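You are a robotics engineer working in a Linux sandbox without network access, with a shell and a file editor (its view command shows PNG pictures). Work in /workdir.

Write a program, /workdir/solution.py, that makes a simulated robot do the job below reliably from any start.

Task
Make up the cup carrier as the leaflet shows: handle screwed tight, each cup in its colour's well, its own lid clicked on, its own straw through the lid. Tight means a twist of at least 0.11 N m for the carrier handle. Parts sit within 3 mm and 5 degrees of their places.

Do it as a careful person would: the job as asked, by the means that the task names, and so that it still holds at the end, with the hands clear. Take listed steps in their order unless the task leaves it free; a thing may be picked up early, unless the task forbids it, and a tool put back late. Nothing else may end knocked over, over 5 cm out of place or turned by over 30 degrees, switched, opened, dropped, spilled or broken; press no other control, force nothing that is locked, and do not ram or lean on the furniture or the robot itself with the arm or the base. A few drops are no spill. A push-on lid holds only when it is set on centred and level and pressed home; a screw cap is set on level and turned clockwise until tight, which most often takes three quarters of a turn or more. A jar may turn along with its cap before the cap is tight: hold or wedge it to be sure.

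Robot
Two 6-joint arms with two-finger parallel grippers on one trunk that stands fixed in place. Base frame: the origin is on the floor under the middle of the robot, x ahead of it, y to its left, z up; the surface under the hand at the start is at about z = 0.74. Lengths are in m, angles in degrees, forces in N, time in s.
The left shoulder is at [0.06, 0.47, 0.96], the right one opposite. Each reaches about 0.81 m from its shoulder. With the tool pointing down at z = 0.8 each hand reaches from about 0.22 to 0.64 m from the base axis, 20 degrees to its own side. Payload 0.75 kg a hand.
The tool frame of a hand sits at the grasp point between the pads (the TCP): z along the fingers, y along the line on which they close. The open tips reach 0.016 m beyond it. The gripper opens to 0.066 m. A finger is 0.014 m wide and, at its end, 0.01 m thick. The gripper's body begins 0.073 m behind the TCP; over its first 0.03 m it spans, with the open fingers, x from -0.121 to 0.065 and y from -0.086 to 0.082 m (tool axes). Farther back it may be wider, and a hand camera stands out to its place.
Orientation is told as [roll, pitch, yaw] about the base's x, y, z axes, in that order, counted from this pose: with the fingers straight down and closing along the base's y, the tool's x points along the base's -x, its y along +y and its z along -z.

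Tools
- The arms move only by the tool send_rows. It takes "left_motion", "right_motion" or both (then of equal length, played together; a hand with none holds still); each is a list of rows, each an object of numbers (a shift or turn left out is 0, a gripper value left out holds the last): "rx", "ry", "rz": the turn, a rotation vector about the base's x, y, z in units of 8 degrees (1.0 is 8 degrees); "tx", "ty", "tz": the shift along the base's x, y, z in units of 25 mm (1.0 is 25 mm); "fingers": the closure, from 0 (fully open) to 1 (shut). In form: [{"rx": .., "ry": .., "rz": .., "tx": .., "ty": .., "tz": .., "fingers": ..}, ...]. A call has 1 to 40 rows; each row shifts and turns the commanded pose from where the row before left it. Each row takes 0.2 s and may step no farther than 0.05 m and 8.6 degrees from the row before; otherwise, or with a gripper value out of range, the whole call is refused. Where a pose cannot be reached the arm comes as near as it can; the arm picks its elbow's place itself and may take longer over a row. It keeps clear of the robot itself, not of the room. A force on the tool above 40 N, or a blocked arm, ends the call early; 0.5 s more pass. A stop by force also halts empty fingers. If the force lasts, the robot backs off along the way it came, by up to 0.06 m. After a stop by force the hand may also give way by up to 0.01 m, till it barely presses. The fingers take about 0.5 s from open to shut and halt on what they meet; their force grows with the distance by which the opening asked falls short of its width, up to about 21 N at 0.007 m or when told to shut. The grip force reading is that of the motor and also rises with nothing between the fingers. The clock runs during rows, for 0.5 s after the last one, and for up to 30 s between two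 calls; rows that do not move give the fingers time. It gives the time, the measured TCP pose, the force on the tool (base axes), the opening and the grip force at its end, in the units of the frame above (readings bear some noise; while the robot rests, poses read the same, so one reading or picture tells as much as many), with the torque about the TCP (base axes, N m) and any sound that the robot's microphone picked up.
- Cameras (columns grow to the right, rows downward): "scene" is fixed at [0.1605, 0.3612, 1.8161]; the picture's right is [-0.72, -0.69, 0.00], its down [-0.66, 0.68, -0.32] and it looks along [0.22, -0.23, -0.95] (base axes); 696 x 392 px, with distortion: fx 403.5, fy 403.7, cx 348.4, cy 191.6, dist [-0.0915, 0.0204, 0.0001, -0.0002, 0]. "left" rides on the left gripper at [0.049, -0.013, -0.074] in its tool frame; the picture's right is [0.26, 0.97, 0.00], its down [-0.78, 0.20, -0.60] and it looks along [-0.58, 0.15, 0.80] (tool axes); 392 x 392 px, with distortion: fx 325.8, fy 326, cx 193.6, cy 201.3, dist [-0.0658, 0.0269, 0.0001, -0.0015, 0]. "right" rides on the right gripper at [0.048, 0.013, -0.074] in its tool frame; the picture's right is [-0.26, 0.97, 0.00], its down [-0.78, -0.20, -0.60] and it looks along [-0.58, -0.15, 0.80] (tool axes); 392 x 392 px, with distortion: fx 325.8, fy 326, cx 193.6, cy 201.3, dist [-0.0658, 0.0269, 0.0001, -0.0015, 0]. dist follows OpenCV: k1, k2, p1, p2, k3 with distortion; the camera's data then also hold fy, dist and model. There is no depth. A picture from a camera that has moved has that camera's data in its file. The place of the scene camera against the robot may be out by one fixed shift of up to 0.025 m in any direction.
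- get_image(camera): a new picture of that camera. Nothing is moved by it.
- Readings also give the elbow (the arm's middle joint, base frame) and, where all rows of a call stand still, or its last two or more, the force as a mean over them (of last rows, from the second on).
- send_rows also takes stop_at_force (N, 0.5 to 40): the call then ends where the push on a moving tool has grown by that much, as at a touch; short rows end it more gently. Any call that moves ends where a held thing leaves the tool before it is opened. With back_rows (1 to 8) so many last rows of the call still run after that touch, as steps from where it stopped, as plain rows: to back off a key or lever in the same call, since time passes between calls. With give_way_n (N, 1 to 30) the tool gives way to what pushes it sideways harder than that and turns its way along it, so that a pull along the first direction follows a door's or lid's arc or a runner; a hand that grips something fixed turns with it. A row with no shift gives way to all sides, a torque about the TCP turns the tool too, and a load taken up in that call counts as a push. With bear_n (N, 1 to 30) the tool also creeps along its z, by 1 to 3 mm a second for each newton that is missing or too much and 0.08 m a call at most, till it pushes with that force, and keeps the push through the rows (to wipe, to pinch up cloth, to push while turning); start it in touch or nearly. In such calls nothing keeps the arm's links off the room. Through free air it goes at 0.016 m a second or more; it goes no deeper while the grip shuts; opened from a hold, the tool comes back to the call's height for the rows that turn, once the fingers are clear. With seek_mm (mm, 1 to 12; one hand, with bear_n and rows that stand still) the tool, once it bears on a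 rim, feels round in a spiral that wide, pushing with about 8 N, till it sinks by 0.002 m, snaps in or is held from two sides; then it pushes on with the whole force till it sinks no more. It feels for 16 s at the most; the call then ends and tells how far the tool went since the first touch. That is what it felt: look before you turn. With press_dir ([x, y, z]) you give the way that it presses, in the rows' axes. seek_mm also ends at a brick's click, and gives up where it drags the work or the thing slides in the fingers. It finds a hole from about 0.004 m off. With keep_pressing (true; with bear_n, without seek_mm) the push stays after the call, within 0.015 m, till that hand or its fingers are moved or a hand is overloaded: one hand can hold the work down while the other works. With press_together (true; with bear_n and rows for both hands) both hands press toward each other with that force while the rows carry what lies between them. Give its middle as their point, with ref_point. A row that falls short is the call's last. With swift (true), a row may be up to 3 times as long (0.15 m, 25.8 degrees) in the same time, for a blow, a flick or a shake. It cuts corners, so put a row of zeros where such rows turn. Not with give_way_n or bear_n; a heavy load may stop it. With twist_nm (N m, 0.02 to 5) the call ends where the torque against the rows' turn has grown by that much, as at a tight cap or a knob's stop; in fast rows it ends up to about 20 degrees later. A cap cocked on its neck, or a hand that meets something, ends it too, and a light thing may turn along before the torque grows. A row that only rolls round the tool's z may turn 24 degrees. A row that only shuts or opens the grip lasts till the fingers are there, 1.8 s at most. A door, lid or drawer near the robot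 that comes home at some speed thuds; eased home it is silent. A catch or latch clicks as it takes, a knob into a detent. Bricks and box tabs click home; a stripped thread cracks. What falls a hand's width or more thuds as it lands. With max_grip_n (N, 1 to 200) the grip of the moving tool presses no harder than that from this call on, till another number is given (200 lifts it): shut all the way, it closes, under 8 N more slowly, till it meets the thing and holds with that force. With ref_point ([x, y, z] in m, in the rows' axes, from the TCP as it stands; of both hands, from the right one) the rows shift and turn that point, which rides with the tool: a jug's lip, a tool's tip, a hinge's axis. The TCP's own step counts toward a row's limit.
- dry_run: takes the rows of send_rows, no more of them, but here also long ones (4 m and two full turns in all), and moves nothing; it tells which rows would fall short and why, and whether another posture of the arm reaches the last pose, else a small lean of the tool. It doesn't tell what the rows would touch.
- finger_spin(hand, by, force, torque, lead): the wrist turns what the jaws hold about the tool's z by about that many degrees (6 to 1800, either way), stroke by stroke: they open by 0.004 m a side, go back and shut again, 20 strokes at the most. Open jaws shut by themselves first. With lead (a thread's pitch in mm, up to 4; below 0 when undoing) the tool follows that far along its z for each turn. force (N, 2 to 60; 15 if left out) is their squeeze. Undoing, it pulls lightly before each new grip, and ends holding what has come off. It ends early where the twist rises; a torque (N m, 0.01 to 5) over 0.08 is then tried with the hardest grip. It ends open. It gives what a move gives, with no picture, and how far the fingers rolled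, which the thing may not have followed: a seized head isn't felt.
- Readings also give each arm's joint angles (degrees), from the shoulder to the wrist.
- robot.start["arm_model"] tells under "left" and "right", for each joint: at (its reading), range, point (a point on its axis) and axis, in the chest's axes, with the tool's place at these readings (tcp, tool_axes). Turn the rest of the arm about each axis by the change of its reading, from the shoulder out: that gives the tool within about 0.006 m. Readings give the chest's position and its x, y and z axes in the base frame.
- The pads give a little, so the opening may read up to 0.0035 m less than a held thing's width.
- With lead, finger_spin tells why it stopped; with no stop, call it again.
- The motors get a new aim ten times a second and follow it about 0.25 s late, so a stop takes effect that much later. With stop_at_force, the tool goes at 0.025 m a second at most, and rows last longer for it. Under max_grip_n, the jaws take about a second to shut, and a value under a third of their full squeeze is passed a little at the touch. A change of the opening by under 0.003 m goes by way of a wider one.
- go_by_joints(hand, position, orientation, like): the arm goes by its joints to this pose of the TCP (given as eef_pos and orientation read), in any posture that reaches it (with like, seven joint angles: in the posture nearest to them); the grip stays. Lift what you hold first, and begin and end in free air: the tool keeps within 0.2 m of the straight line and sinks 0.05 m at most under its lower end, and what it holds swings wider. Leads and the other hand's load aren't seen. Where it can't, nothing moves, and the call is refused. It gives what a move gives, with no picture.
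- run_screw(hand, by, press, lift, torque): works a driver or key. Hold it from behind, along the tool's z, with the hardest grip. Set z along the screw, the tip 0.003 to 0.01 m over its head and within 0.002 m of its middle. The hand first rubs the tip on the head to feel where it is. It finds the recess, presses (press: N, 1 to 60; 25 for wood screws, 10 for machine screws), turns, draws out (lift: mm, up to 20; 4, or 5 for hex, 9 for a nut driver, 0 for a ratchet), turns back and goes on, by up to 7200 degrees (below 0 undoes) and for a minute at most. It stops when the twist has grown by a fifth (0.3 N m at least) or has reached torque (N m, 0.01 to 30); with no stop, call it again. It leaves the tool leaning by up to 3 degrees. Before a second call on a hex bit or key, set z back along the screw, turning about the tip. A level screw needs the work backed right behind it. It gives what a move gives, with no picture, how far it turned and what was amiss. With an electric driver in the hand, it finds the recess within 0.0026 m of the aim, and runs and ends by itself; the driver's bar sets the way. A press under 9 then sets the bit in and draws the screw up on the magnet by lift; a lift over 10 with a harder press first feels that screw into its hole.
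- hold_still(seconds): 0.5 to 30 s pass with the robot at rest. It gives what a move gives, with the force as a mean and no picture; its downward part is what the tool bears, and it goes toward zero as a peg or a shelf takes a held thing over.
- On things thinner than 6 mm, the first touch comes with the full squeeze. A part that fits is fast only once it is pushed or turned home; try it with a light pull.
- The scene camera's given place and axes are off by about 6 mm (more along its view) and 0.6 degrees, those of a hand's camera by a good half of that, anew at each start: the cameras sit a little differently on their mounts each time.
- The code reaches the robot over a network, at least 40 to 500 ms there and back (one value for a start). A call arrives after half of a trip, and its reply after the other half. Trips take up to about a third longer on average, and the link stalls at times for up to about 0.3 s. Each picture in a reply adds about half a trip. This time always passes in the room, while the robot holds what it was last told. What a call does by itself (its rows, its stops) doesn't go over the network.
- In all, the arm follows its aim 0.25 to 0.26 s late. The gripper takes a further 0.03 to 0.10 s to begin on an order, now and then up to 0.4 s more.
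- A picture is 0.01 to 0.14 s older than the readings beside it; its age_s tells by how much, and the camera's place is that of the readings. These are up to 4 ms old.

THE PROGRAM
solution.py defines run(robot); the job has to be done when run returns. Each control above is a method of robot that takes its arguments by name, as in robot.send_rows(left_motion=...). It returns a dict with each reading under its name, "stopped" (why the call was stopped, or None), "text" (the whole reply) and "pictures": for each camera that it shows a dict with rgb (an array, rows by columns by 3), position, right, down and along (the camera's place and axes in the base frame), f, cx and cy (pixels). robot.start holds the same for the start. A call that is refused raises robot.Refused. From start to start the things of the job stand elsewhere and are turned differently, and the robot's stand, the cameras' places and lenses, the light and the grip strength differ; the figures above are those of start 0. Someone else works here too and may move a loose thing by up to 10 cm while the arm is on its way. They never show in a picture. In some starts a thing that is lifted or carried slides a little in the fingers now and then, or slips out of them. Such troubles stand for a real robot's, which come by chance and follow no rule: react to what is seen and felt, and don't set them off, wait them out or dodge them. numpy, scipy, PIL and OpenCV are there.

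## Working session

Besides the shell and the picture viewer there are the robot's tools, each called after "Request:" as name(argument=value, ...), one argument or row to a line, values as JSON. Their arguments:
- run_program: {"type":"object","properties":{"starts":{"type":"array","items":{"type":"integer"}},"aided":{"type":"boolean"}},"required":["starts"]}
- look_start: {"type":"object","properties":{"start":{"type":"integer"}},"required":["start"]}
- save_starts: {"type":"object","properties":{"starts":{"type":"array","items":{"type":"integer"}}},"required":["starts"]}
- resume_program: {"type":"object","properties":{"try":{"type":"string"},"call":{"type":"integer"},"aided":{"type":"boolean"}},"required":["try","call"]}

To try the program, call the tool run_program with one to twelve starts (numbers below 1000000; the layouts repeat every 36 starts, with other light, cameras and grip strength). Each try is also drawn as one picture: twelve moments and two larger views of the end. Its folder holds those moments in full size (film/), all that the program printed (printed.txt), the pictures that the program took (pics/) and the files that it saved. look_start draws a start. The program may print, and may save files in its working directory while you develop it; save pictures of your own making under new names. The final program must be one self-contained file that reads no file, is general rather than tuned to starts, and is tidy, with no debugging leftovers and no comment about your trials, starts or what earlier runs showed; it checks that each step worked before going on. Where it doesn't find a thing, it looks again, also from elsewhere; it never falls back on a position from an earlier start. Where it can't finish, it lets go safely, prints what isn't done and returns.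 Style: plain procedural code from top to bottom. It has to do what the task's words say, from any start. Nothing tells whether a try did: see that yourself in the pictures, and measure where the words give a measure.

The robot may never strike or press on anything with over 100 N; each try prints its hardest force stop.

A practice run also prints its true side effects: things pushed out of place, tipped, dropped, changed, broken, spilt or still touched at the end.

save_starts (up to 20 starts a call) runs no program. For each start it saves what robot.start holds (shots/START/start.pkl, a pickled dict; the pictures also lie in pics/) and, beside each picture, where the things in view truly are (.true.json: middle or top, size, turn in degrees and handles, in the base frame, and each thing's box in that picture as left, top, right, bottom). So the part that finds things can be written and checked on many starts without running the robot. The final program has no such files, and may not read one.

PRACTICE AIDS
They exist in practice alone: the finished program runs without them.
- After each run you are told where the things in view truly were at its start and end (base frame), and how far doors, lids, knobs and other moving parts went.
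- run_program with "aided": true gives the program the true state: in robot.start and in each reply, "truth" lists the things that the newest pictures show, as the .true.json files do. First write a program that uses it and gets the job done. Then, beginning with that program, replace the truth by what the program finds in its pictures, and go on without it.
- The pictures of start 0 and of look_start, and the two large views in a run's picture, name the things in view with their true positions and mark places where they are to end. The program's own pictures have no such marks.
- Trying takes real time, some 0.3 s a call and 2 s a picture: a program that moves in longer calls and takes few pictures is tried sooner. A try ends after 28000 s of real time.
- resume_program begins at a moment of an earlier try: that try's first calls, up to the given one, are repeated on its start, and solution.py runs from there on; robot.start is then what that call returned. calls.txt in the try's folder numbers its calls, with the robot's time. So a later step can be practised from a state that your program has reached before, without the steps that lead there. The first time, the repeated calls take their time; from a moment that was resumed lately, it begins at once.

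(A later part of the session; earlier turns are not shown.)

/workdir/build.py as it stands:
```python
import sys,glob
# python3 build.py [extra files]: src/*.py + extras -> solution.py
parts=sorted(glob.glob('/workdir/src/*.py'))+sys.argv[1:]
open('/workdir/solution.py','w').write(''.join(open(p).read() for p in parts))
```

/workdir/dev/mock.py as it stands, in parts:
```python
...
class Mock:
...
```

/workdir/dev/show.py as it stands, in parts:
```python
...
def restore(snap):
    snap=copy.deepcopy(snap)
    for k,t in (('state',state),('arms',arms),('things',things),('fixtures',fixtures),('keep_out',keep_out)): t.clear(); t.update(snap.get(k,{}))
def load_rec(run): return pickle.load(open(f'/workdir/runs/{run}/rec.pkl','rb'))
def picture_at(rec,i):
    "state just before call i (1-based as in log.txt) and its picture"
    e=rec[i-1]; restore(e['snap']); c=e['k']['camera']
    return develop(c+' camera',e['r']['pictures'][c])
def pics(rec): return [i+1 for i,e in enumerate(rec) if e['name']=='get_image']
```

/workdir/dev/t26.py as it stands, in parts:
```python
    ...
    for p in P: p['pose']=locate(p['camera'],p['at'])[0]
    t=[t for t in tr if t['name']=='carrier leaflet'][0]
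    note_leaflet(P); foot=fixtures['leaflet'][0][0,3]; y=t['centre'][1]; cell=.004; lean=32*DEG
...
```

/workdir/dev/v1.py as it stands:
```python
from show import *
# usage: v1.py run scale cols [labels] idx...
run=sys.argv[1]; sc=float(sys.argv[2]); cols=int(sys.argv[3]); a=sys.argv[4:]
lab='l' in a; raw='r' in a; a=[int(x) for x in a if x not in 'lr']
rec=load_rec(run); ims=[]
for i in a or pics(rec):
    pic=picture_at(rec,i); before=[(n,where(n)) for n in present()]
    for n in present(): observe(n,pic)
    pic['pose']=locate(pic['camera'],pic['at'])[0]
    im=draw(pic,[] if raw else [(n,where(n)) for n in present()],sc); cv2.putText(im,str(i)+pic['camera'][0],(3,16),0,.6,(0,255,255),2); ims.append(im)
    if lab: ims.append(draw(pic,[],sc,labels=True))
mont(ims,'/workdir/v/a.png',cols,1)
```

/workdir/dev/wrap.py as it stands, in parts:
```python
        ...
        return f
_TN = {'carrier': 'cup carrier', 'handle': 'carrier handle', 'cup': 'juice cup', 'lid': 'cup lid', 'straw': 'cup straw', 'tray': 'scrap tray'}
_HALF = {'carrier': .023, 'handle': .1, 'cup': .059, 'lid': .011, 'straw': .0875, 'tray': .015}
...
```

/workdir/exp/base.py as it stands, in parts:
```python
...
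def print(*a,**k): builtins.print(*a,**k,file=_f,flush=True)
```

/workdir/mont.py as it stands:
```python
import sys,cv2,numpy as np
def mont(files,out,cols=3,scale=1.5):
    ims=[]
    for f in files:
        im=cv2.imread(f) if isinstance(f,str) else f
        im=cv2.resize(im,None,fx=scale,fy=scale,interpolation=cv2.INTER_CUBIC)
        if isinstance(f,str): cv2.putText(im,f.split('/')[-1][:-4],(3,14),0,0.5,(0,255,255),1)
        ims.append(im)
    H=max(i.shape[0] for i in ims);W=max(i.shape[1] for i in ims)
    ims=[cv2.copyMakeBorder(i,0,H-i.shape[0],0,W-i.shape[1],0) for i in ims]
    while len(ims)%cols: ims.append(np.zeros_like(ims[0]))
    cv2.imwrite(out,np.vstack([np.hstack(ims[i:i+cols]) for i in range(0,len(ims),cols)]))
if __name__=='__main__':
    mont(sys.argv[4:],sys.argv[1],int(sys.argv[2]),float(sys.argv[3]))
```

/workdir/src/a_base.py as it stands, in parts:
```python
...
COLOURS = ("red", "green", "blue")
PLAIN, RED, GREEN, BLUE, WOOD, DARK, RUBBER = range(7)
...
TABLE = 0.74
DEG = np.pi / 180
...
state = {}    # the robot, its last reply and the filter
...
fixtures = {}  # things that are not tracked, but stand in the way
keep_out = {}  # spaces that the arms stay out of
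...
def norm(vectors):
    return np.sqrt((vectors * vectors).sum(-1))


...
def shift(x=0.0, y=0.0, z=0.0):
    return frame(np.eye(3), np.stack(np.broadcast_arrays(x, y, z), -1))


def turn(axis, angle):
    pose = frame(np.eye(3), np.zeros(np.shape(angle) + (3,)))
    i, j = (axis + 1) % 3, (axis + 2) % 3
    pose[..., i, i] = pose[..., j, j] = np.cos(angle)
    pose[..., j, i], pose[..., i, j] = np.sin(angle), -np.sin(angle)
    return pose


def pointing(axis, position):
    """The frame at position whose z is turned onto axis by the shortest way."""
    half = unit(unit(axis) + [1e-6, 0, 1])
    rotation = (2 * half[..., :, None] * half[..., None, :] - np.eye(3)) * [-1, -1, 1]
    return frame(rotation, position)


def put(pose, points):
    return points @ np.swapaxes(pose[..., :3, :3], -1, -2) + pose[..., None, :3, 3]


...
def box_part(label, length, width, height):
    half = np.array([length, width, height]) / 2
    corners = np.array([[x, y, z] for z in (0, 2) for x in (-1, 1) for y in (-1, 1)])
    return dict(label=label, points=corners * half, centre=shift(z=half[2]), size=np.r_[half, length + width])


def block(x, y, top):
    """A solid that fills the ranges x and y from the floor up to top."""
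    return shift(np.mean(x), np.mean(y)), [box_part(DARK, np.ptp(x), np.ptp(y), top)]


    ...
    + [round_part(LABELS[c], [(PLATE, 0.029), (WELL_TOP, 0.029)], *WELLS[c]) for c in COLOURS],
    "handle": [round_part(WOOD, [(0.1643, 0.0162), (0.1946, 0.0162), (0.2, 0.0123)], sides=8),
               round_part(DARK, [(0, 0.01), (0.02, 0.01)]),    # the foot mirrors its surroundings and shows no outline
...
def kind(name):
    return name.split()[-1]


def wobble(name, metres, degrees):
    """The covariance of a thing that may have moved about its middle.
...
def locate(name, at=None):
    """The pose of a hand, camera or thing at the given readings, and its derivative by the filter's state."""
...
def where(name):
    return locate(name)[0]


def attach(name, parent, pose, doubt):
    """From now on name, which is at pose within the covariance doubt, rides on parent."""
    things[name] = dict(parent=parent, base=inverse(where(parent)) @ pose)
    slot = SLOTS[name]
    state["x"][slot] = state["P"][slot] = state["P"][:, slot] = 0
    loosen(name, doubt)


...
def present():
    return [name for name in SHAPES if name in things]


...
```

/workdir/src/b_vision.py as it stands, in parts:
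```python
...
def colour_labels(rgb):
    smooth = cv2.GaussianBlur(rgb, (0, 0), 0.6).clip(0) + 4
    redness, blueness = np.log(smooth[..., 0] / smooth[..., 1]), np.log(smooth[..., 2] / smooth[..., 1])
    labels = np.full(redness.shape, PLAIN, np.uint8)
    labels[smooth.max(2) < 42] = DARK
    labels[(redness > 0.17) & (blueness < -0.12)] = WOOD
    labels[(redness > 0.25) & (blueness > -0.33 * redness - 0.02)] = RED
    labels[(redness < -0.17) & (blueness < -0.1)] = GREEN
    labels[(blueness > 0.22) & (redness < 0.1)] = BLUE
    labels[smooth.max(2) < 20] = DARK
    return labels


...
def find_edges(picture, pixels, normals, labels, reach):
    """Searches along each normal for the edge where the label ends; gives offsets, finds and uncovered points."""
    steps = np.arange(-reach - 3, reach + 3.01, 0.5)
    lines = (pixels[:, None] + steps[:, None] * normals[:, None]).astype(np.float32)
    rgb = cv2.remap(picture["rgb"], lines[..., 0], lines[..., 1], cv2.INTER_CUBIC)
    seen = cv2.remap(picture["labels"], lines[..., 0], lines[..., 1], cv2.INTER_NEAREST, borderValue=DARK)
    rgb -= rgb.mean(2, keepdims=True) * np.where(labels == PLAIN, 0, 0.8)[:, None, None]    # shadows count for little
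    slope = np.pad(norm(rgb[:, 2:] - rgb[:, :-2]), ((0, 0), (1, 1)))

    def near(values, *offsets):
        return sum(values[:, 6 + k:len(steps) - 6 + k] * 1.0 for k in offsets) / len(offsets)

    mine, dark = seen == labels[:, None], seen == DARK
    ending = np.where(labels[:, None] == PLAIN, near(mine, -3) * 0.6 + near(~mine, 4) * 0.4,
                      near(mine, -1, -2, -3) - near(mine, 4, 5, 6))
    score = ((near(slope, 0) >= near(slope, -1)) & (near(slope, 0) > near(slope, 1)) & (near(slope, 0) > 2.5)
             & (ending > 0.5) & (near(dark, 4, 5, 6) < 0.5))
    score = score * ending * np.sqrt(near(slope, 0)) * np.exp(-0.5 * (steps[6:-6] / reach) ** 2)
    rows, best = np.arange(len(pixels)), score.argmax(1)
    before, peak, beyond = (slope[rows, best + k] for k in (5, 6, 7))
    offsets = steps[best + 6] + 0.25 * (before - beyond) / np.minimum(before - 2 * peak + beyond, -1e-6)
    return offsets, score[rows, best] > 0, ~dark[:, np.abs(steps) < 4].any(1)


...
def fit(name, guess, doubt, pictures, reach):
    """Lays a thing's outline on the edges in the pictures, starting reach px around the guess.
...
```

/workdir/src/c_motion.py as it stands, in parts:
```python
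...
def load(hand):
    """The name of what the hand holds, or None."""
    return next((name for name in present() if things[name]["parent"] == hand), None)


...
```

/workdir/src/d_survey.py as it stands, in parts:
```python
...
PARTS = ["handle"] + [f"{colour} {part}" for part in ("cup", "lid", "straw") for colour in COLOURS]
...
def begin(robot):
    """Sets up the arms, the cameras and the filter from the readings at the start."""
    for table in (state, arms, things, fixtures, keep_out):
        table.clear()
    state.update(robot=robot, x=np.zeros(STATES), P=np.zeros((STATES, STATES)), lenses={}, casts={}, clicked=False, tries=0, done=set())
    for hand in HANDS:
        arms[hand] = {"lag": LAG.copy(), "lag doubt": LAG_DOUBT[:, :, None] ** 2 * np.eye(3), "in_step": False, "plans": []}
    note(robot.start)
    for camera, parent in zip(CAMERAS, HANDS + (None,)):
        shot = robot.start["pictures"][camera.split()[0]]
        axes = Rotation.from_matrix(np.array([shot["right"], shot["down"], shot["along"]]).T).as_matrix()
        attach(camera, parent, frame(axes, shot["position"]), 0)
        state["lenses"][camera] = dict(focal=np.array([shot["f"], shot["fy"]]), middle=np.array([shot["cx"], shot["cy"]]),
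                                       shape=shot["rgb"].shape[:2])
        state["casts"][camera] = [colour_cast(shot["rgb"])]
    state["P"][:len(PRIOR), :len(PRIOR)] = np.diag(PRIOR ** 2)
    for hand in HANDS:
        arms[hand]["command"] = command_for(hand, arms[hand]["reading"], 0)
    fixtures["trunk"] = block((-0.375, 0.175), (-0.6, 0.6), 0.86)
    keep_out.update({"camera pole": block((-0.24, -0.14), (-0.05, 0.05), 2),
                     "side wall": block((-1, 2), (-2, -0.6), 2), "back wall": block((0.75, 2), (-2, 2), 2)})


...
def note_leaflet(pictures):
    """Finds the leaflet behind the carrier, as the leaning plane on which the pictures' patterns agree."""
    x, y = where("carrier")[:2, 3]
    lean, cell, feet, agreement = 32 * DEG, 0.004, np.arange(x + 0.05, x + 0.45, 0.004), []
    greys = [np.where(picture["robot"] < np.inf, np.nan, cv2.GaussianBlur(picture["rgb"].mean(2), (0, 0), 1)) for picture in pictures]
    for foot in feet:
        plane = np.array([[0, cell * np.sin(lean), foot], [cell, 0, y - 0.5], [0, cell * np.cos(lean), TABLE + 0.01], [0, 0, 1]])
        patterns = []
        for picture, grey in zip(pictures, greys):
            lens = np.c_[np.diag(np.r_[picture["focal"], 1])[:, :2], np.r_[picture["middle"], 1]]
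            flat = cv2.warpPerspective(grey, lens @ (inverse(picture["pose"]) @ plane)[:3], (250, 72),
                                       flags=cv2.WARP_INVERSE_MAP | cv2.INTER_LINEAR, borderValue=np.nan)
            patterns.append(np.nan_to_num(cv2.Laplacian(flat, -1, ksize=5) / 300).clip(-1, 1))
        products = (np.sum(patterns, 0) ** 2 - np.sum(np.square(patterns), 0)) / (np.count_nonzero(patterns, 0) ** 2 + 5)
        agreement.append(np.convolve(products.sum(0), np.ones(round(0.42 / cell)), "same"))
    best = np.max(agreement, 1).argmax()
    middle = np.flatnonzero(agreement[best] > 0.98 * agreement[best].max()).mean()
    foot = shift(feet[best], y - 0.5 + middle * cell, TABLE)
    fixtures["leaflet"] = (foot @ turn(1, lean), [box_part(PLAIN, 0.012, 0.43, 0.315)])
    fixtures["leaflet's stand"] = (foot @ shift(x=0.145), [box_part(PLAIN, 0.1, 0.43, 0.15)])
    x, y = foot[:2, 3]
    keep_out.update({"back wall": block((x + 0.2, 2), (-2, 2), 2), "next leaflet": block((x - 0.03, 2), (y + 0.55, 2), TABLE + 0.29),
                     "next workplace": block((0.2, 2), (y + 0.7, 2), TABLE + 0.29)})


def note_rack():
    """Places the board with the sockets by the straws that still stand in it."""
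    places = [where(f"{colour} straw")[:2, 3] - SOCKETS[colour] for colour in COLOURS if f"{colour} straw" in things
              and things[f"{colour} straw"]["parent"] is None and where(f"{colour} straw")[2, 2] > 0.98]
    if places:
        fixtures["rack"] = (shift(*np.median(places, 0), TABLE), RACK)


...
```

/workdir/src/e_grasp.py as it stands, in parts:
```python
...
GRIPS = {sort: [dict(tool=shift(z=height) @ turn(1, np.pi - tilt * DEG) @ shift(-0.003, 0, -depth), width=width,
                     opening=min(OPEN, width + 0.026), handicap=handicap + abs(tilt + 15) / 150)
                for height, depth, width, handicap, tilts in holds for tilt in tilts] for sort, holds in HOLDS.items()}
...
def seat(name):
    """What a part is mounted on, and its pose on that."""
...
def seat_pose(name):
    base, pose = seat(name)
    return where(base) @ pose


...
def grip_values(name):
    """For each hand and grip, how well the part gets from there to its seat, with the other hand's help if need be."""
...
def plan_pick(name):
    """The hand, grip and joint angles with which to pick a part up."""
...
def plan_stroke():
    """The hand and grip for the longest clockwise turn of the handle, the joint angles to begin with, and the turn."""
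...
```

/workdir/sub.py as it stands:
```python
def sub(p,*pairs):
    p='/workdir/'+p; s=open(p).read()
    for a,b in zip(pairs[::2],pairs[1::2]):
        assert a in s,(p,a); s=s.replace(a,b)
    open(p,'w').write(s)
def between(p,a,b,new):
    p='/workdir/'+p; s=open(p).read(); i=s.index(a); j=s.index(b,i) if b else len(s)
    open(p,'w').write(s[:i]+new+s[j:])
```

View /workdir/v/a.png

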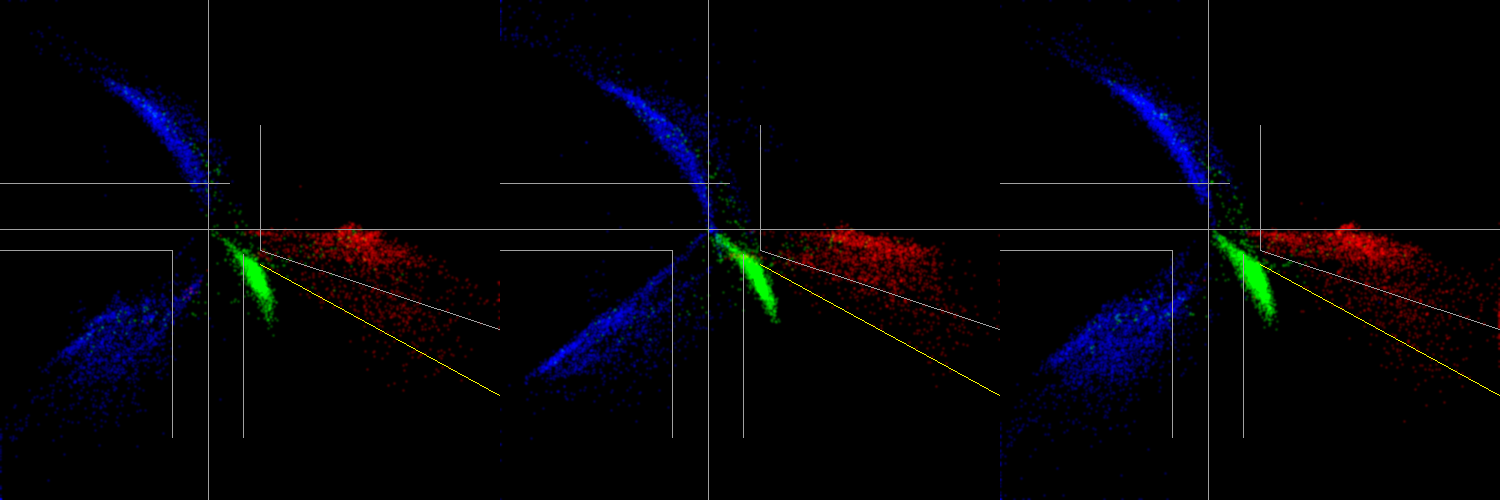

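```bash
cd /workdir/dev; cat > t37.py <<'E'
from show import *
import collections
res=collections.defaultdict(list)
for run in sys.argv[1:]:
    rec=load_rec(run)
    for i in pics(rec)[::1]:
        p=picture_at(rec,i)
        if i<60: 
            restore(rec[-1]['snap'] if run=='022_start0' else [e for e in rec[58:] if 'snap' in e][0]['snap']); p['pose']=locate(p['camera'],p['at'])[0]
            if run=='022_start0': attach('red straw',None,shift(0.439,-0.13,0.8365-0.0875),0)
        for n in present():
            r=fit(n,locate(n,p['at'])[0],wobble(n,.003,2),[p],5)
            if r['seen']>20: res[n].append(r['share'])
for n,v in res.items(): v=np.array(v); print('%-12s n %3d mean %.2f  <.55: %d'%(n,len(v),v.mean(),(v<.55).sum()))
E
python3 t37.py 022_start0 022_start14; cd ..; python3 - <<'E'
from sub import *
sub('src/b_vision.py','(redness > 0.25) & (blueness > -0.33 * redness - 0.02)','(redness > 0.25) & (blueness > 0.09 - 0.8 * redness)',
'near(mine, -1, -2, -3) - near(mine, 4, 5, 6))','np.maximum(near(mine, -1, -2, -3), 0.8 * near(mine, -4, -5, -6)) - near(mine, 4, 5, 6))')
sub('src/a_base.py','[(0.1643, 0.0162), (0.1946, 0.0162), (0.2, 0.0123)]','[(0.16, 0.0123), (0.165, 0.0162), (0.195, 0.0162), (0.2, 0.0123)]')
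E
python3 build.py; cd dev; echo; python3 t37.py 022_start0 022_start14;  python3 v1.py 022_start14 2 2 l 201
```

```text
carrier      n  62 mean 0.81  <.55: 0
handle       n  58 mean 0.79  <.55: 2
tray         n  15 mean 0.89  <.55: 0
red lid      n  26 mean 0.79  <.55: 3
green cup    n  42 mean 0.74  <.55: 5
green lid    n  26 mean 0.94  <.55: 0
blue cup     n  41 mean 0.77  <.55: 6
blue lid     n  23 mean 0.94  <.55: 0
red straw    n  15 mean 0.67  <.55: 6
blue straw   n  26 mean 0.95  <.55: 0
green straw  n  30 mean 0.95  <.55: 1
red cup      n  20 mean 0.82  <.55: 1

carrier      n  62 mean 0.92  <.55: 0
handle       n  58 mean 0.86  <.55: 0
tray         n  15 mean 0.90  <.55: 0
red lid      n  28 mean 0.96  <.55: 0
green cup    n  42 mean 0.91  <.55: 1
green lid    n  26 mean 0.95  <.55: 0
blue cup     n  41 mean 0.92  <.55: 0
blue lid     n  23 mean 0.95  <.55: 0
red straw    n  15 mean 0.94  <.55: 1
blue straw   n  26 mean 1.00  <.55: 0
green straw  n  30 mean 0.98  <.55: 0
red cup      n  20 mean 0.89  <.55: 1
```

View /workdir/v/a.png

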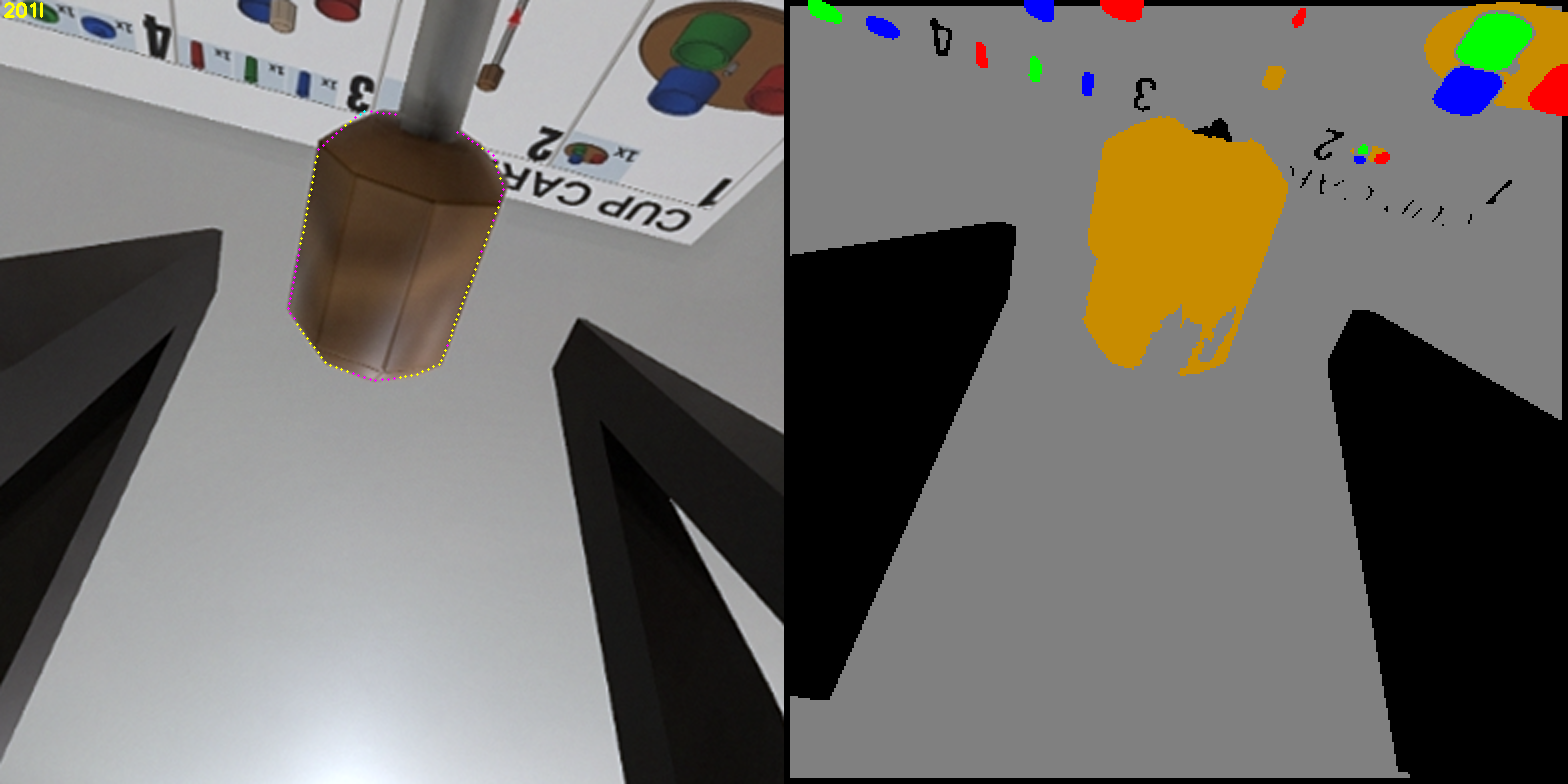

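```bash
cd /workdir; cat dev/mock.py | head -50; ls shots/14 shots/14/pics; python3 - <<'E'
import json,glob
for f in sorted(glob.glob('/workdir/shots/18/pics/*.true.json')):
    d=json.load(open(f)); print(f, type(d))
    for t in (d if isinstance(d,list) else d.get('things',d)): 
        if 'cup' in t['name'] and 'scene' in f: print({k:v for k,v in t.items() if k!='box'})
E
```

```text
"kinematic stand-in for the robot (no pictures): for testing motion code"
import numpy as np, pickle, copy
import solution as S
from solution import *
class Mock:
    class Refused(Exception): pass
    def __init__(s,n):
        s.start=pickle.load(open(f'/workdir/shots/{n}/start.pkl','rb')); s.r={k:v for k,v in s.start.items() if k!='pictures'}
        s.T={h:frame(Rotation.from_euler('xyz',s.r[h+'_orientation'],degrees=True).as_matrix()@TOOL_DOWN,s.r[h+'_eef_pos']) for h in HANDS}
        s.q={h:joints_for(h,s.T[h],1) for h in HANDS}; s.rows=0; s.calls=0
    def reply(s):
        s.calls+=1
        for h,g in zip(HANDS,(-1,1)):
            q=s.q[h]; T=tool(h,q); a=q/DEG
            s.r[h+'_eef_pos']=T[:3,3].tolist(); s.r[h+'_orientation']=Rotation.from_matrix(T[:3,:3]@TOOL_DOWN).as_euler('xyz',degrees=True).tolist()
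            s.r[h+'_joint angles']=[g*a[0],a[1],0,a[2],g*a[3],a[4],g*a[5]]
        s.r['stopped']=None
        return copy.deepcopy(s.r)
    def to(s,h):
        c=[joints_for(h,s.T[h],b) for b in (1,-1)]; c=min(c,key=lambda c:np.abs(c-s.q[h]-S.LAG[:,0]).sum())
        assert not np.isnan(c).any()
        c=c-S.LAG[:,0]; s.q[h]=np.clip(s.q[h],c-S.LAG[:,2],c+S.LAG[:,2])
    def send_rows(s,**k):
        for h in HANDS:
            for row in k.get(h+'_motion',[]):
                s.rows+=1
                t=np.array([row.get(a,0) for a in('tx','ty','tz')])*.025; w=np.array([row.get(a,0) for a in('rx','ry','rz')])*8*DEG
                assert norm(t)<=.05 and norm(w)<=8.6*DEG
                s.T[h]=frame(Rotation.from_rotvec(w).as_matrix()@s.T[h][:3,:3],s.T[h][:3,3]+t); s.to(h)
                if 'fingers' in row: s.r[h+'_finger_gap']=max(.066*(1-row['fingers']),getattr(s,'width',0) if row['fingers']==1 else 0)
        return s.reply()
    def go_by_joints(s,hand,position,orientation,like):
        s.T[hand]=frame(Rotation.from_euler('xyz',orientation,degrees=True).as_matrix()@TOOL_DOWN,position); s.to(hand); return s.reply()
    def hold_still(s,**k): return s.reply()
    def get_image(s,camera): return dict(pictures={camera:s.start['pictures'][camera]})
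shots/14:
pics
start.pkl

shots/14/pics:
000_left.json
000_left.png
000_left.true.json
000_right.json
000_right.png
000_right.true.json
000_scene.json
000_scene.png
000_scene.true.json
/workdir/shots/18/pics/000_left.true.json <class 'dict'>
/workdir/shots/18/pics/000_right.true.json <class 'dict'>
/workdir/shots/18/pics/000_scene.true.json <class 'dict'>
{'name': 'cup carrier', 'centre': [0.442, 0.193, 0.763], 'size': [0.194, 0.194, 0.046], 'yaw': -99.0, 'tilt': 0, 'foot_top_z': [0.74, 0.786]}
{'name': 'juice cup', 'centre': [0.399, 0.635, 0.778], 'size': [0.052, 0.052, 0.118], 'yaw': -26.0, 'tilt': 72, 'foot_top_z': [0.726, 0.83]}
{'name': 'cup straw', 'centre': [0.426, -0.074, 0.835], 'size': [0.008, 0.008, 0.175], 'yaw': -92.0, 'tilt': 0, 'foot_top_z': [0.748, 0.923]}
{'name': 'juice cup', 'centre': [0.657, 0.453, 0.763], 'size': [0.052, 0.052, 0.118], 'yaw': -78.0, 'tilt': 88, 'foot_top_z': [0.73, 0.796]}
{'name': 'cup straw', 'centre': [0.518, -0.012, 0.835], 'size': [0.008, 0.008, 0.175], 'yaw': -92.0, 'tilt': 0, 'foot_top_z': [0.748, 0.923]}
{'name': 'juice cup', 'centre': [0.502, 0.553, 0.807], 'size': [0.052, 0.052, 0.118], 'yaw': 97.0, 'tilt': 0, 'foot_top_z': [0.748, 0.866]}
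{'name': 'cup straw', 'centre': [0.428, -0.004, 0.835], 'size': [0.008, 0.008, 0.175], 'yaw': -92.0, 'tilt': 0, 'foot_top_z': [0.748, 0.923]}
{'name': 'cup lid', 'centre': [0.295, 0.372, 0.759], 'size': [0.059, 0.059, 0.022], 'yaw': -61.0, 'tilt': 0, 'foot_top_z': [0.748, 0.77]}
{'name': 'cup lid', 'centre': [0.579, -0.099, 0.758], 'size': [0.059, 0.059, 0.022], 'yaw': -27.0, 'tilt': 15, 'foot_top_z': [0.738, 0.779]}
{'name': 'cup lid', 'centre': [0.281, -0.088, 0.759], 'size': [0.059, 0.059, 0.022], 'yaw': 12.0, 'tilt': 0, 'foot_top_z': [0.748, 0.77]}
{'name': 'cup board', 'centre': [0.417, 0.443, 0.744], 'size': [0.24, 0.32, 0.008], 'yaw': -91.0, 'tilt': 0, 'foot_top_z': [0.74, 0.748]}
```

```bash
cd /workdir/dev; cat > lay.py <<'E'
from show import *
import json,glob
from mock import Mock
def truth(n):
    out=[]
    for m in (n,n+36):
      for f in glob.glob(f'/workdir/shots/{m}/pics/*.true.json'):
        for t in json.load(open(f))['things']:
            if not any(u['name']==t['name'] and norm(np.array(u['centre'])-t['centre'])<.01 for u in out): out.append(t)
      if out: break
    return out
def setup(n,rng=np.random.default_rng(0)):
    begin(Mock(n)); T=truth(n); by=lambda s:[t for t in T if t['name']==s]
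    c=by('cup carrier')[0]; attach('carrier',None,shift(*c['centre'][:2],TABLE)@turn(2,c['yaw']*DEG),0)
    def place(name,t,half):
        a=rng.uniform(0,2*np.pi); tl=t['tilt']*DEG
        if t['tilt']>50 and t['tilt']<80 and by('scrap tray'):
            d=np.array(by('scrap tray')[0]['centre'])-t['centre']; a=np.arctan2(d[1],d[0])
        attach(name,None,pointing(np.array([np.sin(tl)*np.cos(a),np.sin(tl)*np.sin(a),np.cos(tl)]),np.array(t['centre']))@shift(z=-half),0)
    for t in by('carrier handle'): place('handle',t,.1)
    for k,s,h in (('cup','juice cup',.059),('lid','cup lid',.011)):
        for col,t in zip(COLOURS,by(s)): place(col+' '+k,t,h)
    st=sorted(by('cup straw'),key=lambda t:t['centre'][0])
    if len(st)==3:
        for col,t in zip(('red','blue','green'),sorted(st[:2],key=lambda t:t['centre'][1])+st[2:]): place(col+' straw',t,.0875)
    for t in by('scrap tray'): attach('tray',None,shift(*t['centre'][:2],TABLE)@turn(2,t['yaw']*DEG),0)
    lf=by('carrier leaflet'); 
    x,y=(lf[0]['centre'][0]-.083,lf[0]['centre'][1]) if lf else (c['centre'][0]+.15,c['centre'][1])
    foot=shift(x,y,TABLE); lean=32*DEG
    fixtures["leaflet"] = (foot @ turn(1, lean), [box_part(PLAIN, 0.012, 0.43, 0.315)])
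    fixtures["leaflet's stand"] = (foot @ shift(x=0.145), [box_part(PLAIN, 0.1, 0.43, 0.15)])
    keep_out.update({"back wall": block((x + 0.2, 2), (-2, 2), 2), "next leaflet": block((x - 0.03, 2), (y + 0.55, 2), TABLE + 0.29),
                     "next workplace": block((0.2, 2), (y + 0.7, 2), TABLE + 0.29)})
    note_rack()
    state['places']=np.array([where(m)[:2,3] for m in present() if m!='tray'])
    return T
def tilt_of(grip): return round(np.degrees(np.arctan2(grip['tool'][0,2],-grip['tool'][2,2])))
def height_of(grip): return round(1e3*put(grip['tool'],np.array([[.003,0,.006]]))[0,2])
E
cat > t38.py <<'E'
from lay import *
for n in map(int,sys.argv[1:]) if sys.argv[1:] else range(36):
    T=setup(n); c=where('carrier')[:3,3]; b=[t['centre'][0] for t in T if 'board' in t['name']]
    s='%2d car %s boardx %s |'%(n,c[:2].round(2),np.round(np.mean(b),2) if b else '?')
    for name in PARTS:
        if name in things:
            v=grip_values(name)
            try:
                hand,grip,q=plan_pick(name); i=[g is grip for g in GRIPS[kind(name)]].index(True)
                s+=' %s%s%d/%d(%.1f)'%(kind(name)[0],hand[0].upper(),height_of(grip),tilt_of(grip),v[hand][i])
            except Setback: s+=' %s XXX(%.1f)'%(kind(name)[0],max(x.max() for x in v.values()))
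        else: s+=' %s?'%kind(name)[0]
        attach(name,seat(name)[0],seat_pose(name),0)
        if name=='handle':
            try: hand,grip,q,a=plan_stroke(); s+=' [%s t%d %d]'%(hand[0],tilt_of(grip),round(a/DEG))
            except Setback: s+=' [XXX]'
    print(s,flush=True)
E
time (python3 t38.py $(seq 0 17) > /tmp/a.txt 2>&1 & python3 t38.py $(seq 18 35) > /tmp/b.txt 2>&1; wait); cat /tmp/a.txt /tmp/b.txt
```

```text
 0 car [0.38 0.13] boardx 0.42 | hR181/-60(1.0) [l t0 270] cL110/-30(1.2) cL110/-15(1.3) cL110/-15(1.3) lL24/-20(1.1) lR24/-30(1.0) lR24/50(-0.2) sL160/-60(1.2) sR160/-45(1.3) sL160/-45(1.3)
 1 car [ 0.44 -0.01] boardx 0.48 | hR180/-30(1.4) [r t30 105] cL110/-15(1.4) cL87/60(0.1) cL88/90(-10.4) lL24/-20(1.1) lR24/-20(1.1) lR24/50(0.2) sR160/-45(1.3) sR160/-30(1.4) sR160/-60(1.0)
 2 car [0.47 0.04] boardx 0.53 | hR181/-45(1.2) [l t30 90] cL110/-30(1.3) cL111/-45(1.1) c XXX(-inf) lL24/-20(1.1) lR24/-20(1.1) lR24/50(-0.2) s? s? s?
 3 car [0.36 0.14] boardx 0.43 | hL180/-15(1.5) [l t0 270] cL110/0(1.2) cL110/-15(1.4) cL110/-15(1.4) lL24/-30(1.0) lR22/0(-1.4) lL24/20(1.0) sR160/-45(1.3) sL160/-60(1.2) sL160/-45(1.3)
 4 car [0.41 0.11] boardx 0.42 | hR181/45(0.9) [l t0 285] cL110/-15(1.4) cL110/-30(1.2) cL110/-30(1.0) lL24/-20(1.1) lR24/-30(1.0) lR24/-20(-1.6) sL160/-60(1.2) sR160/-45(1.3) sL160/45(1.1)
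 5 car [0.49 0.13] boardx 0.46 | hR181/-60(0.4) [l t30 135] c XXX(-inf) cL110/-15(1.4) cL110/-15(1.3) lL22/0(-3.3) lR24/-20(-1.4) lR24/-40(0.3) sL160/-75(-0.2) sL160/60(1.0) sL160/-45(1.3)
 6 car [ 0.49 -0.01] boardx 0.48 | hR181/-45(1.3) [l t45 90] cL110/-30(1.3) cL87/-60(0.5) c XXX(-inf) lL24/-20(1.0) lR24/-20(1.1) lR24/-30(-2.7) sR160/-60(1.2) sR160/-30(1.4) sR160/-60(0.9)
 7 car [0.37 0.08] boardx 0.37 | hR181/-45(1.3) [l t0 270] cL110/15(1.2) cL110/-30(1.3) cL110/-30(0.7) lL22/0(1.2) lR24/-20(1.1) lR24/-40(0.4) sR160/75(0.3) sR160/-30(1.4) sR160/-60(1.1)
 8 car [0.43 0.07] boardx 0.48 | hR181/-45(1.3) [l t30 120] cL110/-15(1.4) cL110/-30(1.2) cL110/-30(0.5) lL22/0(1.2) lR24/-20(1.0) lR24/50(-0.7) sR160/-60(1.1) sR160/-45(1.3) sL160/60(1.0)
 9 car [ 0.46 -0.02] boardx 0.48 | hR181/-45(1.3) [r t30 90] cL25/-90(-4.9) cL87/-60(0.3) c XXX(-inf) lL24/-20(1.1) lR24/-20(1.1) lR24/50(0.1) sR160/-45(1.2) sR160/-30(1.4) sR160/-60(0.9)
10 car [0.53 0.08] boardx 0.51 | hR181/-60(0.5) [l t30 120] cL110/-30(1.3) cL110/-30(1.2) c XXX(-inf) lL24/-20(1.1) lR24/40(0.6) l XXX(-inf) sR160/-75(-0.3) sR160/-60(1.2) s XXX(-inf)
11 car [0.48 0.24] boardx 0.48 | hL181/-45(1.3) [l t0 270] cL110/-30(1.2) cL110/-15(1.3) cL110/0(1.0) lL24/-20(1.1) lL24/-30(1.0) lR24/-20(-1.6) sL160/-45(1.3) sL160/-45(1.3) sL160/-45(1.2)
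12 car [0.43 0.23] boardx 0.48 | hL180/-15(1.5) [l t0 270] cL111/45(0.9) cL110/-15(1.3) cL110/-15(1.4) lL22/0(1.2) lR24/50(-0.3) lR22/0(-1.4) sL160/-45(1.3) sL160/-45(1.3) sL160/-30(1.4)
13 car [0.44 0.09] boardx 0.48 | hR181/-60(1.1) [l t0 285] cL110/15(1.2) cL87/60(0.7) c XXX(0.2) lL22/0(1.2) lR24/-20(0.8) lR24/50(-0.6) sR160/-75(0.5) sR160/-45(1.3) sR160/-75(0.4)
14 car [0.59 0.03] boardx 0.53 | hR181/-60(0.5) [l t45 60] c XXX(-inf) cL111/-45(1.1) cL110/-30(-2.0) l XXX(-inf) lR24/50(-0.2) lR24/-40(0.4) sR91/-60(-5.0) sR160/-60(0.4) sR160/-60(1.1)
15 car [0.44 0.17] boardx 0.42 | hL180/-30(1.4) [l t0 270] cL110/-30(1.3) cL111/-45(1.1) cL110/-30(0.8) lL24/-20(1.1) lR24/40(0.2) lR24/-20(-1.7) sL160/-45(1.3) sL160/45(1.1) sL160/-30(1.2)
16 car [ 0.45 -0.02] boardx 0.47 | hR180/-30(1.4) [r t30 105] cL110/-15(1.4) cL111/-45(-1.3) c XXX(-inf) lL24/-20(1.1) lR24/-20(1.1) lR24/50(0.1) sR160/-45(1.3) sR160/-30(1.4) sR160/-60(0.9)
17 car [0.5  0.07] boardx 0.52 | hR181/-60(0.7) [l t30 90] cL110/-30(1.3) cL110/-30(1.1) c XXX(-inf) lL24/-20(1.1) lR24/30(0.8) lR22/0(-3.4) sR160/-75(0.3) sR160/-45(1.3) sR91/-60(-5.4)
18 car [0.44 0.19] boardx 0.42 | hL181/-60(1.2) [l t0 315] cL111/-45(1.1) cL26/-120(-5.5) cL110/0(1.1) lL24/-20(1.1) lR24/40(-0.2) lL24/-30(1.0) sL160/-45(1.3) sL160/-45(1.3) sL160/-60(1.2)
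19 car [0.44 0.01] boardx 0.48 | hR181/-45(1.3) [l t30 105] cL110/-15(1.4) cL26/-120(-4.3) c XXX(-0.4) lL24/-20(1.1) lR24/-20(1.1) lR24/50(0.3) sR160/-60(1.2) sR160/-30(1.4) sR160/-60(1.1)
20 car [0.48 0.1 ] boardx 0.48 | hR181/-60(0.7) [l t30 120] cL110/-15(1.4) cL111/-45(0.9) cL87/-60(0.4) lL22/0(1.2) lR24/-40(0.8) lR24/-20(-2.1) sR160/-75(0.5) sR160/-45(1.2) sL160/-60(1.2)
21 car [ 0.51 -0.03] boardx 0.48 | hR181/-45(1.3) [r t30 90] cL110/-30(1.2) cL87/-60(0.0) c XXX(-inf) lL24/-30(1.0) lR24/-20(1.1) lR24/50(-0.3) sR160/-45(1.1) sR160/-30(1.4) sR160/-75(0.5)
22 car [0.45 0.02] boardx 0.43 | hR181/-45(1.3) [l t30 90] cL110/-30(1.3) cL111/-45(0.9) c XXX(-inf) lR24/50(0.3) lR24/-20(1.1) l? sR160/-60(1.1) sR160/-30(1.4) sR160/-60(1.0)
23 car [ 0.46 -0.02] boardx 0.47 | hR180/-30(1.4) [r t30 90] cL110/-30(1.3) cL87/-60(0.3) c XXX(-inf) lL24/-20(1.1) lR24/-20(1.1) lR24/50(0.1) sR160/-45(1.2) sR160/-30(1.4) sR160/-60(0.9)
24 car [0.49 0.09] boardx 0.47 | hR181/-60(0.7) [l t30 105] cL110/-15(1.3) cL111/-45(1.0) cL87/-60(-0.2) lL24/-20(1.1) lR24/-40(0.7) lR24/-20(-2.3) sR160/-75(0.4) sR160/-45(1.2) sL160/-60(1.1)
25 car [0.45 0.19] boardx 0.42 | hL180/-15(1.5) [l t0 270] cL110/15(1.2) cL110/-30(1.3) cL110/-30(1.1) lL24/-20(1.1) lL24/-20(1.1) lL24/-40(0.8) sL160/-45(1.3) sL160/45(1.1) sL160/-45(1.3)
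26 car [0.36 0.12] boardx 0.42 | hR181/-45(1.2) [l t0 300] cL110/-15(1.4) cL110/-30(1.2) cL110/-15(1.4) lL24/-20(1.1) lR24/-30(1.0) lR24/-20(-1.4) sR160/-60(0.9) sR160/-45(1.3) sL160/-45(1.3)
27 car [0.41 0.12] boardx 0.48 | hR181/-60(0.9) [l t0 285] cL110/-15(1.4) cL110/-30(1.2) cL110/-30(1.1) lL24/-20(1.1) lR24/-30(0.9) lL24/-40(0.8) sR160/-75(0.3) sR160/-45(1.3) sL160/45(1.1)
28 car [0.47 0.05] boardx ? | hR181/-45(1.2) [l t30 105] cL110/-15(1.3) cL111/-45(1.0) cL87/-60(-0.3) lL24/-20(1.1) lR24/30(0.9) lR22/0(-2.4) sR160/-60(0.9) sR160/-45(1.3) sR160/-75(-0.0)
29 car [0.5  0.19] boardx 0.48 | hR181/-75(-4.5) [l t0 270] cL110/-30(1.2) cL87/75(0.3) cL87/-60(0.2) lL24/-20(1.1) lL24/-20(1.1) lL24/50(0.5) sL160/-60(1.2) sL160/45(1.1) sL160/-60(1.2)
30 car [0.45 0.07] boardx 0.47 | hR181/-45(1.2) [l t30 120] cL110/-15(1.4) cL110/-30(0.8) cL110/-30(0.6) lL24/-20(1.1) lR24/-30(1.0) lR22/0(-1.7) sR160/-60(0.9) sR160/-45(1.3) sL160/60(1.0)
31 car [0.43 0.02] boardx 0.43 | hR180/-30(1.3) [l t30 105] cL110/-30(1.2) cL110/-30(1.2) c XXX(-inf) lL24/-20(1.1) lR24/-20(1.1) lR24/50(0.5) sR160/-60(1.1) sR160/-30(1.4) sR160/-60(1.2)
32 car [ 0.48 -0.01] boardx 0.48 | h XXX(1.3) [l t45 90] cL110/-30(1.3) cL87/-75(-9.5) c XXX(-inf) lL24/-20(1.1) lR24/-20(1.1) lR24/50(-0.1) sR160/-60(1.1) sR160/-30(1.4) sR160/-60(0.8)
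33 car [0.45 0.13] boardx 0.48 | hL181/-60(1.2) [l t0 270] cL111/-45(1.1) cL110/-30(1.2) cL87/-60(0.2) lL24/-20(1.1) lR24/-40(0.7) lR24/-20(-2.0) sL160/-60(1.2) sR160/-60(1.2) sL160/-45(1.1)
34 car [ 0.49 -0.01] boardx 0.47 | hR181/-45(1.3) [l t45 75] cL110/-15(-1.4) cL87/-60(0.6) cL110/-30(1.3) lL22/0(-1.6) lR24/-20(-1.9) lR24/-30(1.0) sR160/30(1.2) sR91/-60(-4.1) sR160/-45(1.3)
35 car [0.48 0.03] boardx ? | hR181/-45(1.3) [l t30 120] cL110/-30(1.3) cL110/-30(1.1) c XXX(-inf) lL24/-20(1.1) lR24/-20(1.1) lR24/50(0.2) sR160/-75(0.6) sR160/30(1.3) sR160/-60(1.1)
real	2m26.757s
user	4m44.048s
sys	0m0.725s
```

```bash
cd /workdir; awk -F'[][ ]' '$2>=66 && $2<=99' runs/022_start14/log.txt | grep -v "lid\|cup\|straw\|tray" | sed 's/ F \[.*//; s/yaw.*//' | cut -c1-170
```

```text
[66 186s]   move right 1 err [ 0.12 -0.07 -0.04] dq [-0.03  0.03 -0.1   0.12  0.03 -0.12] q [ 34.  34.  85. -65.  73. -65.]
[67 188s]   fingers 0 right gap 30.6 grip 33.0
[68 190s]   move right 4 err [ -1.03   0.12 -10.73] dq [ 0.    1.07  0.07  0.43 -0.04 -0.27] q [ 34.  33.  83. -64.  75. -70.]
[69 192s]     obs right handle True 0.67/111 [ 564.5 -342.7  869.1] err [ 5.5 -2.7  2.1] tilt 1.4/1 
[70 199s]   move right 24 err [-2.09 -1.86 -4.83] dq [ 0.02 -0.32  1.11  0.13  0.03  0.19] q [  49.   51.   47.  -43.   34. -128.]
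[71 201s]     obs right carrier True 0.77/123 [597.3  24.2 762.6] err [ 9.3 -2.8 -0.4] tilt 0.4/0 
[71 201s]     obs right handle True 0.82/63 [593.1  23.7 877.4] err [ 9.1 -2.3 -0.6] tilt 1.7/1 
[72 207s]   move left 18 err [ 0.38 -1.62  0.  ] dq [-0.15  0.18 -0.42  0.26 -0.05 -0.51] q [-17.  35.  96. -99.  60. -18.]
[73 208s]     obs left  carrier True 0.85/322 [596.4  25.5 762.8] err [ 8.4 -1.5 -0.2] tilt 0.2/0 
[73 208s]     obs left  handle True 0.78/59 [593.2  24.8 879.3] err [ 8.2 -1.2  0.3] tilt 1.3/1 
[74 210s]   move right 1 err [ 1.93 -3.01 -3.19] dq [-0.27  0.13  0.15  0.11  0.11 -0.17] q [  49.   51.   47.  -45.   33. -126.]
[75 211s]   move right 1 err [ 1.01 -3.02 -6.46] dq [-0.26  0.13  0.64  0.08 -0.19 -0.11] q [  49.   51.   48.  -45.   32. -126.]
[76 213s]   move right 2 err [ 0.18 -1.92 -5.78] dq [-0.13  0.13  0.54 -0.   -0.12 -0.09] q [  49.   51.   48.  -45.   32. -125.]
[77 214s]     obs right carrier True 0.75/106 [596.4  25.6 762.8] err [ 8.4 -1.4 -0.2] tilt 0.2/0 
[77 214s]     obs right handle True 0.84/61 [596.   23.2 871.5] err [ 8.  -1.8  0.5] tilt 0.8/1 
[78 217s]   move right 4 err [ 1.23 -1.32  9.3 ] dq [-0.13 -0.81  0.17 -0.28 -0.07 -1.15] q [  49.   51.   49.  -49.   31. -123.]
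[78 217s] == lower 0.005500000000000001 handle in carrier: [-4.9  2.4 28.4] tilt 1.2 right gap 30.3 grip 33.3
[79 219s]   move right 3 err [ 3.06 -1.7  12.36] dq [-0.23 -0.69 -0.54  0.1   0.29 -1.26] q [  48.   51.   49.  -49.   30. -123.]
[79 219s] == lower 0.0025000000000000005 handle in carrier: [-6.7  1.3 28.5] tilt 1.1 right gap 30.3 grip 33.2
[80 221s]   move right 3 err [-0.3  -0.5  -8.82] dq [ 0.01  0.59  0.17 -0.07  0.04 -0.09] q [  49.   52.   48.  -45.   32. -126.]
[80 221s] == lower 0.0245 handle in carrier: [ 1.2  3.  29.2] tilt 0.8 right gap 30.3 grip 33.1
[81 222s]     obs right carrier True 0.77/102 [596.2  24.9 762.9] err [ 8.2 -2.1 -0.1] tilt 0.2/0 
[81 222s]     obs right handle True 0.84/67 [592.6  22.8 869.9] err [ 4.6 -2.2 -1.1] tilt 2.5/1 
[82 226s]   move left 6 err [ 1.05 -0.56  0.31] dq [ 0.03  0.2  -0.41  0.37  0.12 -0.33] q [-25.  28.  95. -96.  37. -45.]
[83 227s]     obs left  carrier True 0.86/313 [595.9  25.3 763. ] err [ 7.9 -1.7  0. ] tilt 0.3/0 
[83 227s]     obs left  handle True 0.85/48 [592.1  22.6 869.6] err [ 4.1 -2.4 -1.4] tilt 3.4/1 
[84 229s]   move right 2 err [-0.23 -0.72 -9.18] dq [-0.    0.55  0.41 -0.61 -0.14  0.22] q [  49.   51.   51.  -53.   29. -119.]
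[85 231s]   move right 2 err [ 0.45 -1.63 -7.46] dq [-0.04  0.5   0.14 -0.24  0.25  0.5 ] q [  49.   51.   51.  -52.   29. -119.]
[86 232s]   move right 2 err [-1.11  1.07 -6.4 ] dq [ 0.11  0.48  0.03  0.05 -0.04 -0.01] q [  49.   51.   51.  -52.   29. -119.]
[87 233s]     obs right carrier True 0.72/95 [595.9  25.3 763. ] err [ 7.9 -1.7  0. ] tilt 0.3/0 
[87 233s]     obs right handle True 0.83/69 [592.   24.9 871.8] err [ 8.  -2.1  0.8] tilt 2.3/3 
[88 236s]   move right 4 err [1.42 0.06 9.73] dq [-0.12 -0.59 -0.33  0.33 -0.09 -0.86] q [  49.   51.   53.  -61.   26. -111.]
[88 236s] == lower 0.005500000000000001 handle in carrier: [-3.4 -1.4 28.8] tilt 0.7 right gap 30.1 grip 33.1
[89 237s]   move right 4 err [ 1.65  1.1  12.63] dq [-0.2  -0.78 -0.36  0.53 -0.6  -1.3 ] q [  49.   50.   54.  -61.   25. -111.]
[89 237s] == lower 0.0025000000000000005 handle in carrier: [-4.  -3.2 28.7] tilt 1.0 right gap 30.0 grip 32.8
[90 239s]   move right 3 err [-0.44  0.06 -8.76] dq [-0.01  0.61  0.1   0.32 -0.11 -0.21] q [  49.   50.   53.  -56.   26. -116.]
[90 239s] == lower 0.0245 handle in carrier: [ 2.   1.7 29.2] tilt 0.7 right gap 29.9 grip 32.8
[91 240s]     obs right carrier True 0.70/81 [596.4  25.  763. ] err [ 8.4 -2.   0. ] tilt 0.3/0 
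[91 241s]     obs right handle True 0.79/71 [593.   22.3 869. ] err [ 9.  -2.7 -0. ] tilt 3.3/4 
[92 246s]   move left 11 err [ 0.38 -0.17 -0.76] dq [ 0.06  0.17 -0.07 -0.34  0.2   0.3 ] q [-27.  22.  96. -88.  23. -79.]
[93 247s]     obs left  carrier True 0.86/321 [596.2  25.2 763. ] err [ 8.2 -1.8  0. ] tilt 0.4/0 
[93 247s]     obs left  handle True 0.82/51 [593.3  21.7 869.7] err [ 8.3 -3.3 -0.3] tilt 3.7/4 
[94 249s]   move right 2 err [ -0.28  -0.31 -10.33] dq [-0.03  0.71  0.14  0.21 -0.1  -0.43] q [  49.   50.   56.  -66.   24. -105.]
[95 251s]   move right 2 err [-0.37 -0.23 -9.98] dq [-0.06  0.68  0.04  0.99 -0.1  -1.05] q [  49.   49.   56.  -66.   24. -106.]
[96 253s]   move right 2 err [-0.32  0.22 -7.05] dq [ 0.09  0.6  -0.05 -0.29  0.2   0.57] q [  49.   49.   56.  -67.   24. -104.]
[97 254s]     obs right carrier True 0.66/80 [596.4  25.2 763. ] err [ 8.4 -1.8 -0. ] tilt 0.3/0 
[97 254s]     obs right handle True 0.74/75 [595.5  26.3 872.7] err [ 8.5 -1.7  1.7] tilt 0.4/0 
[98 256s]   move right 4 err [-0.11 -0.91  3.69] dq [-0.05 -0.48  0.24  0.35  0.02 -0.23] q [  49.   50.   56.  -69.   24. -102.]
[98 256s] == lower 0.005500000000000001 handle in carrier: [ 0.1  0.3 22.7] tilt 0.2 right gap 29.6 grip 32.8
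[99 258s]   move right 4 err [-0.65  2.56 15.62] dq [ 0.15 -1.15 -0.03 -0.66 -0.21 -0.38] q [  49.   50.   57.  -68.   24. -103.]
[99 258s] == before easing right gap 29.3 grip 32.8
```

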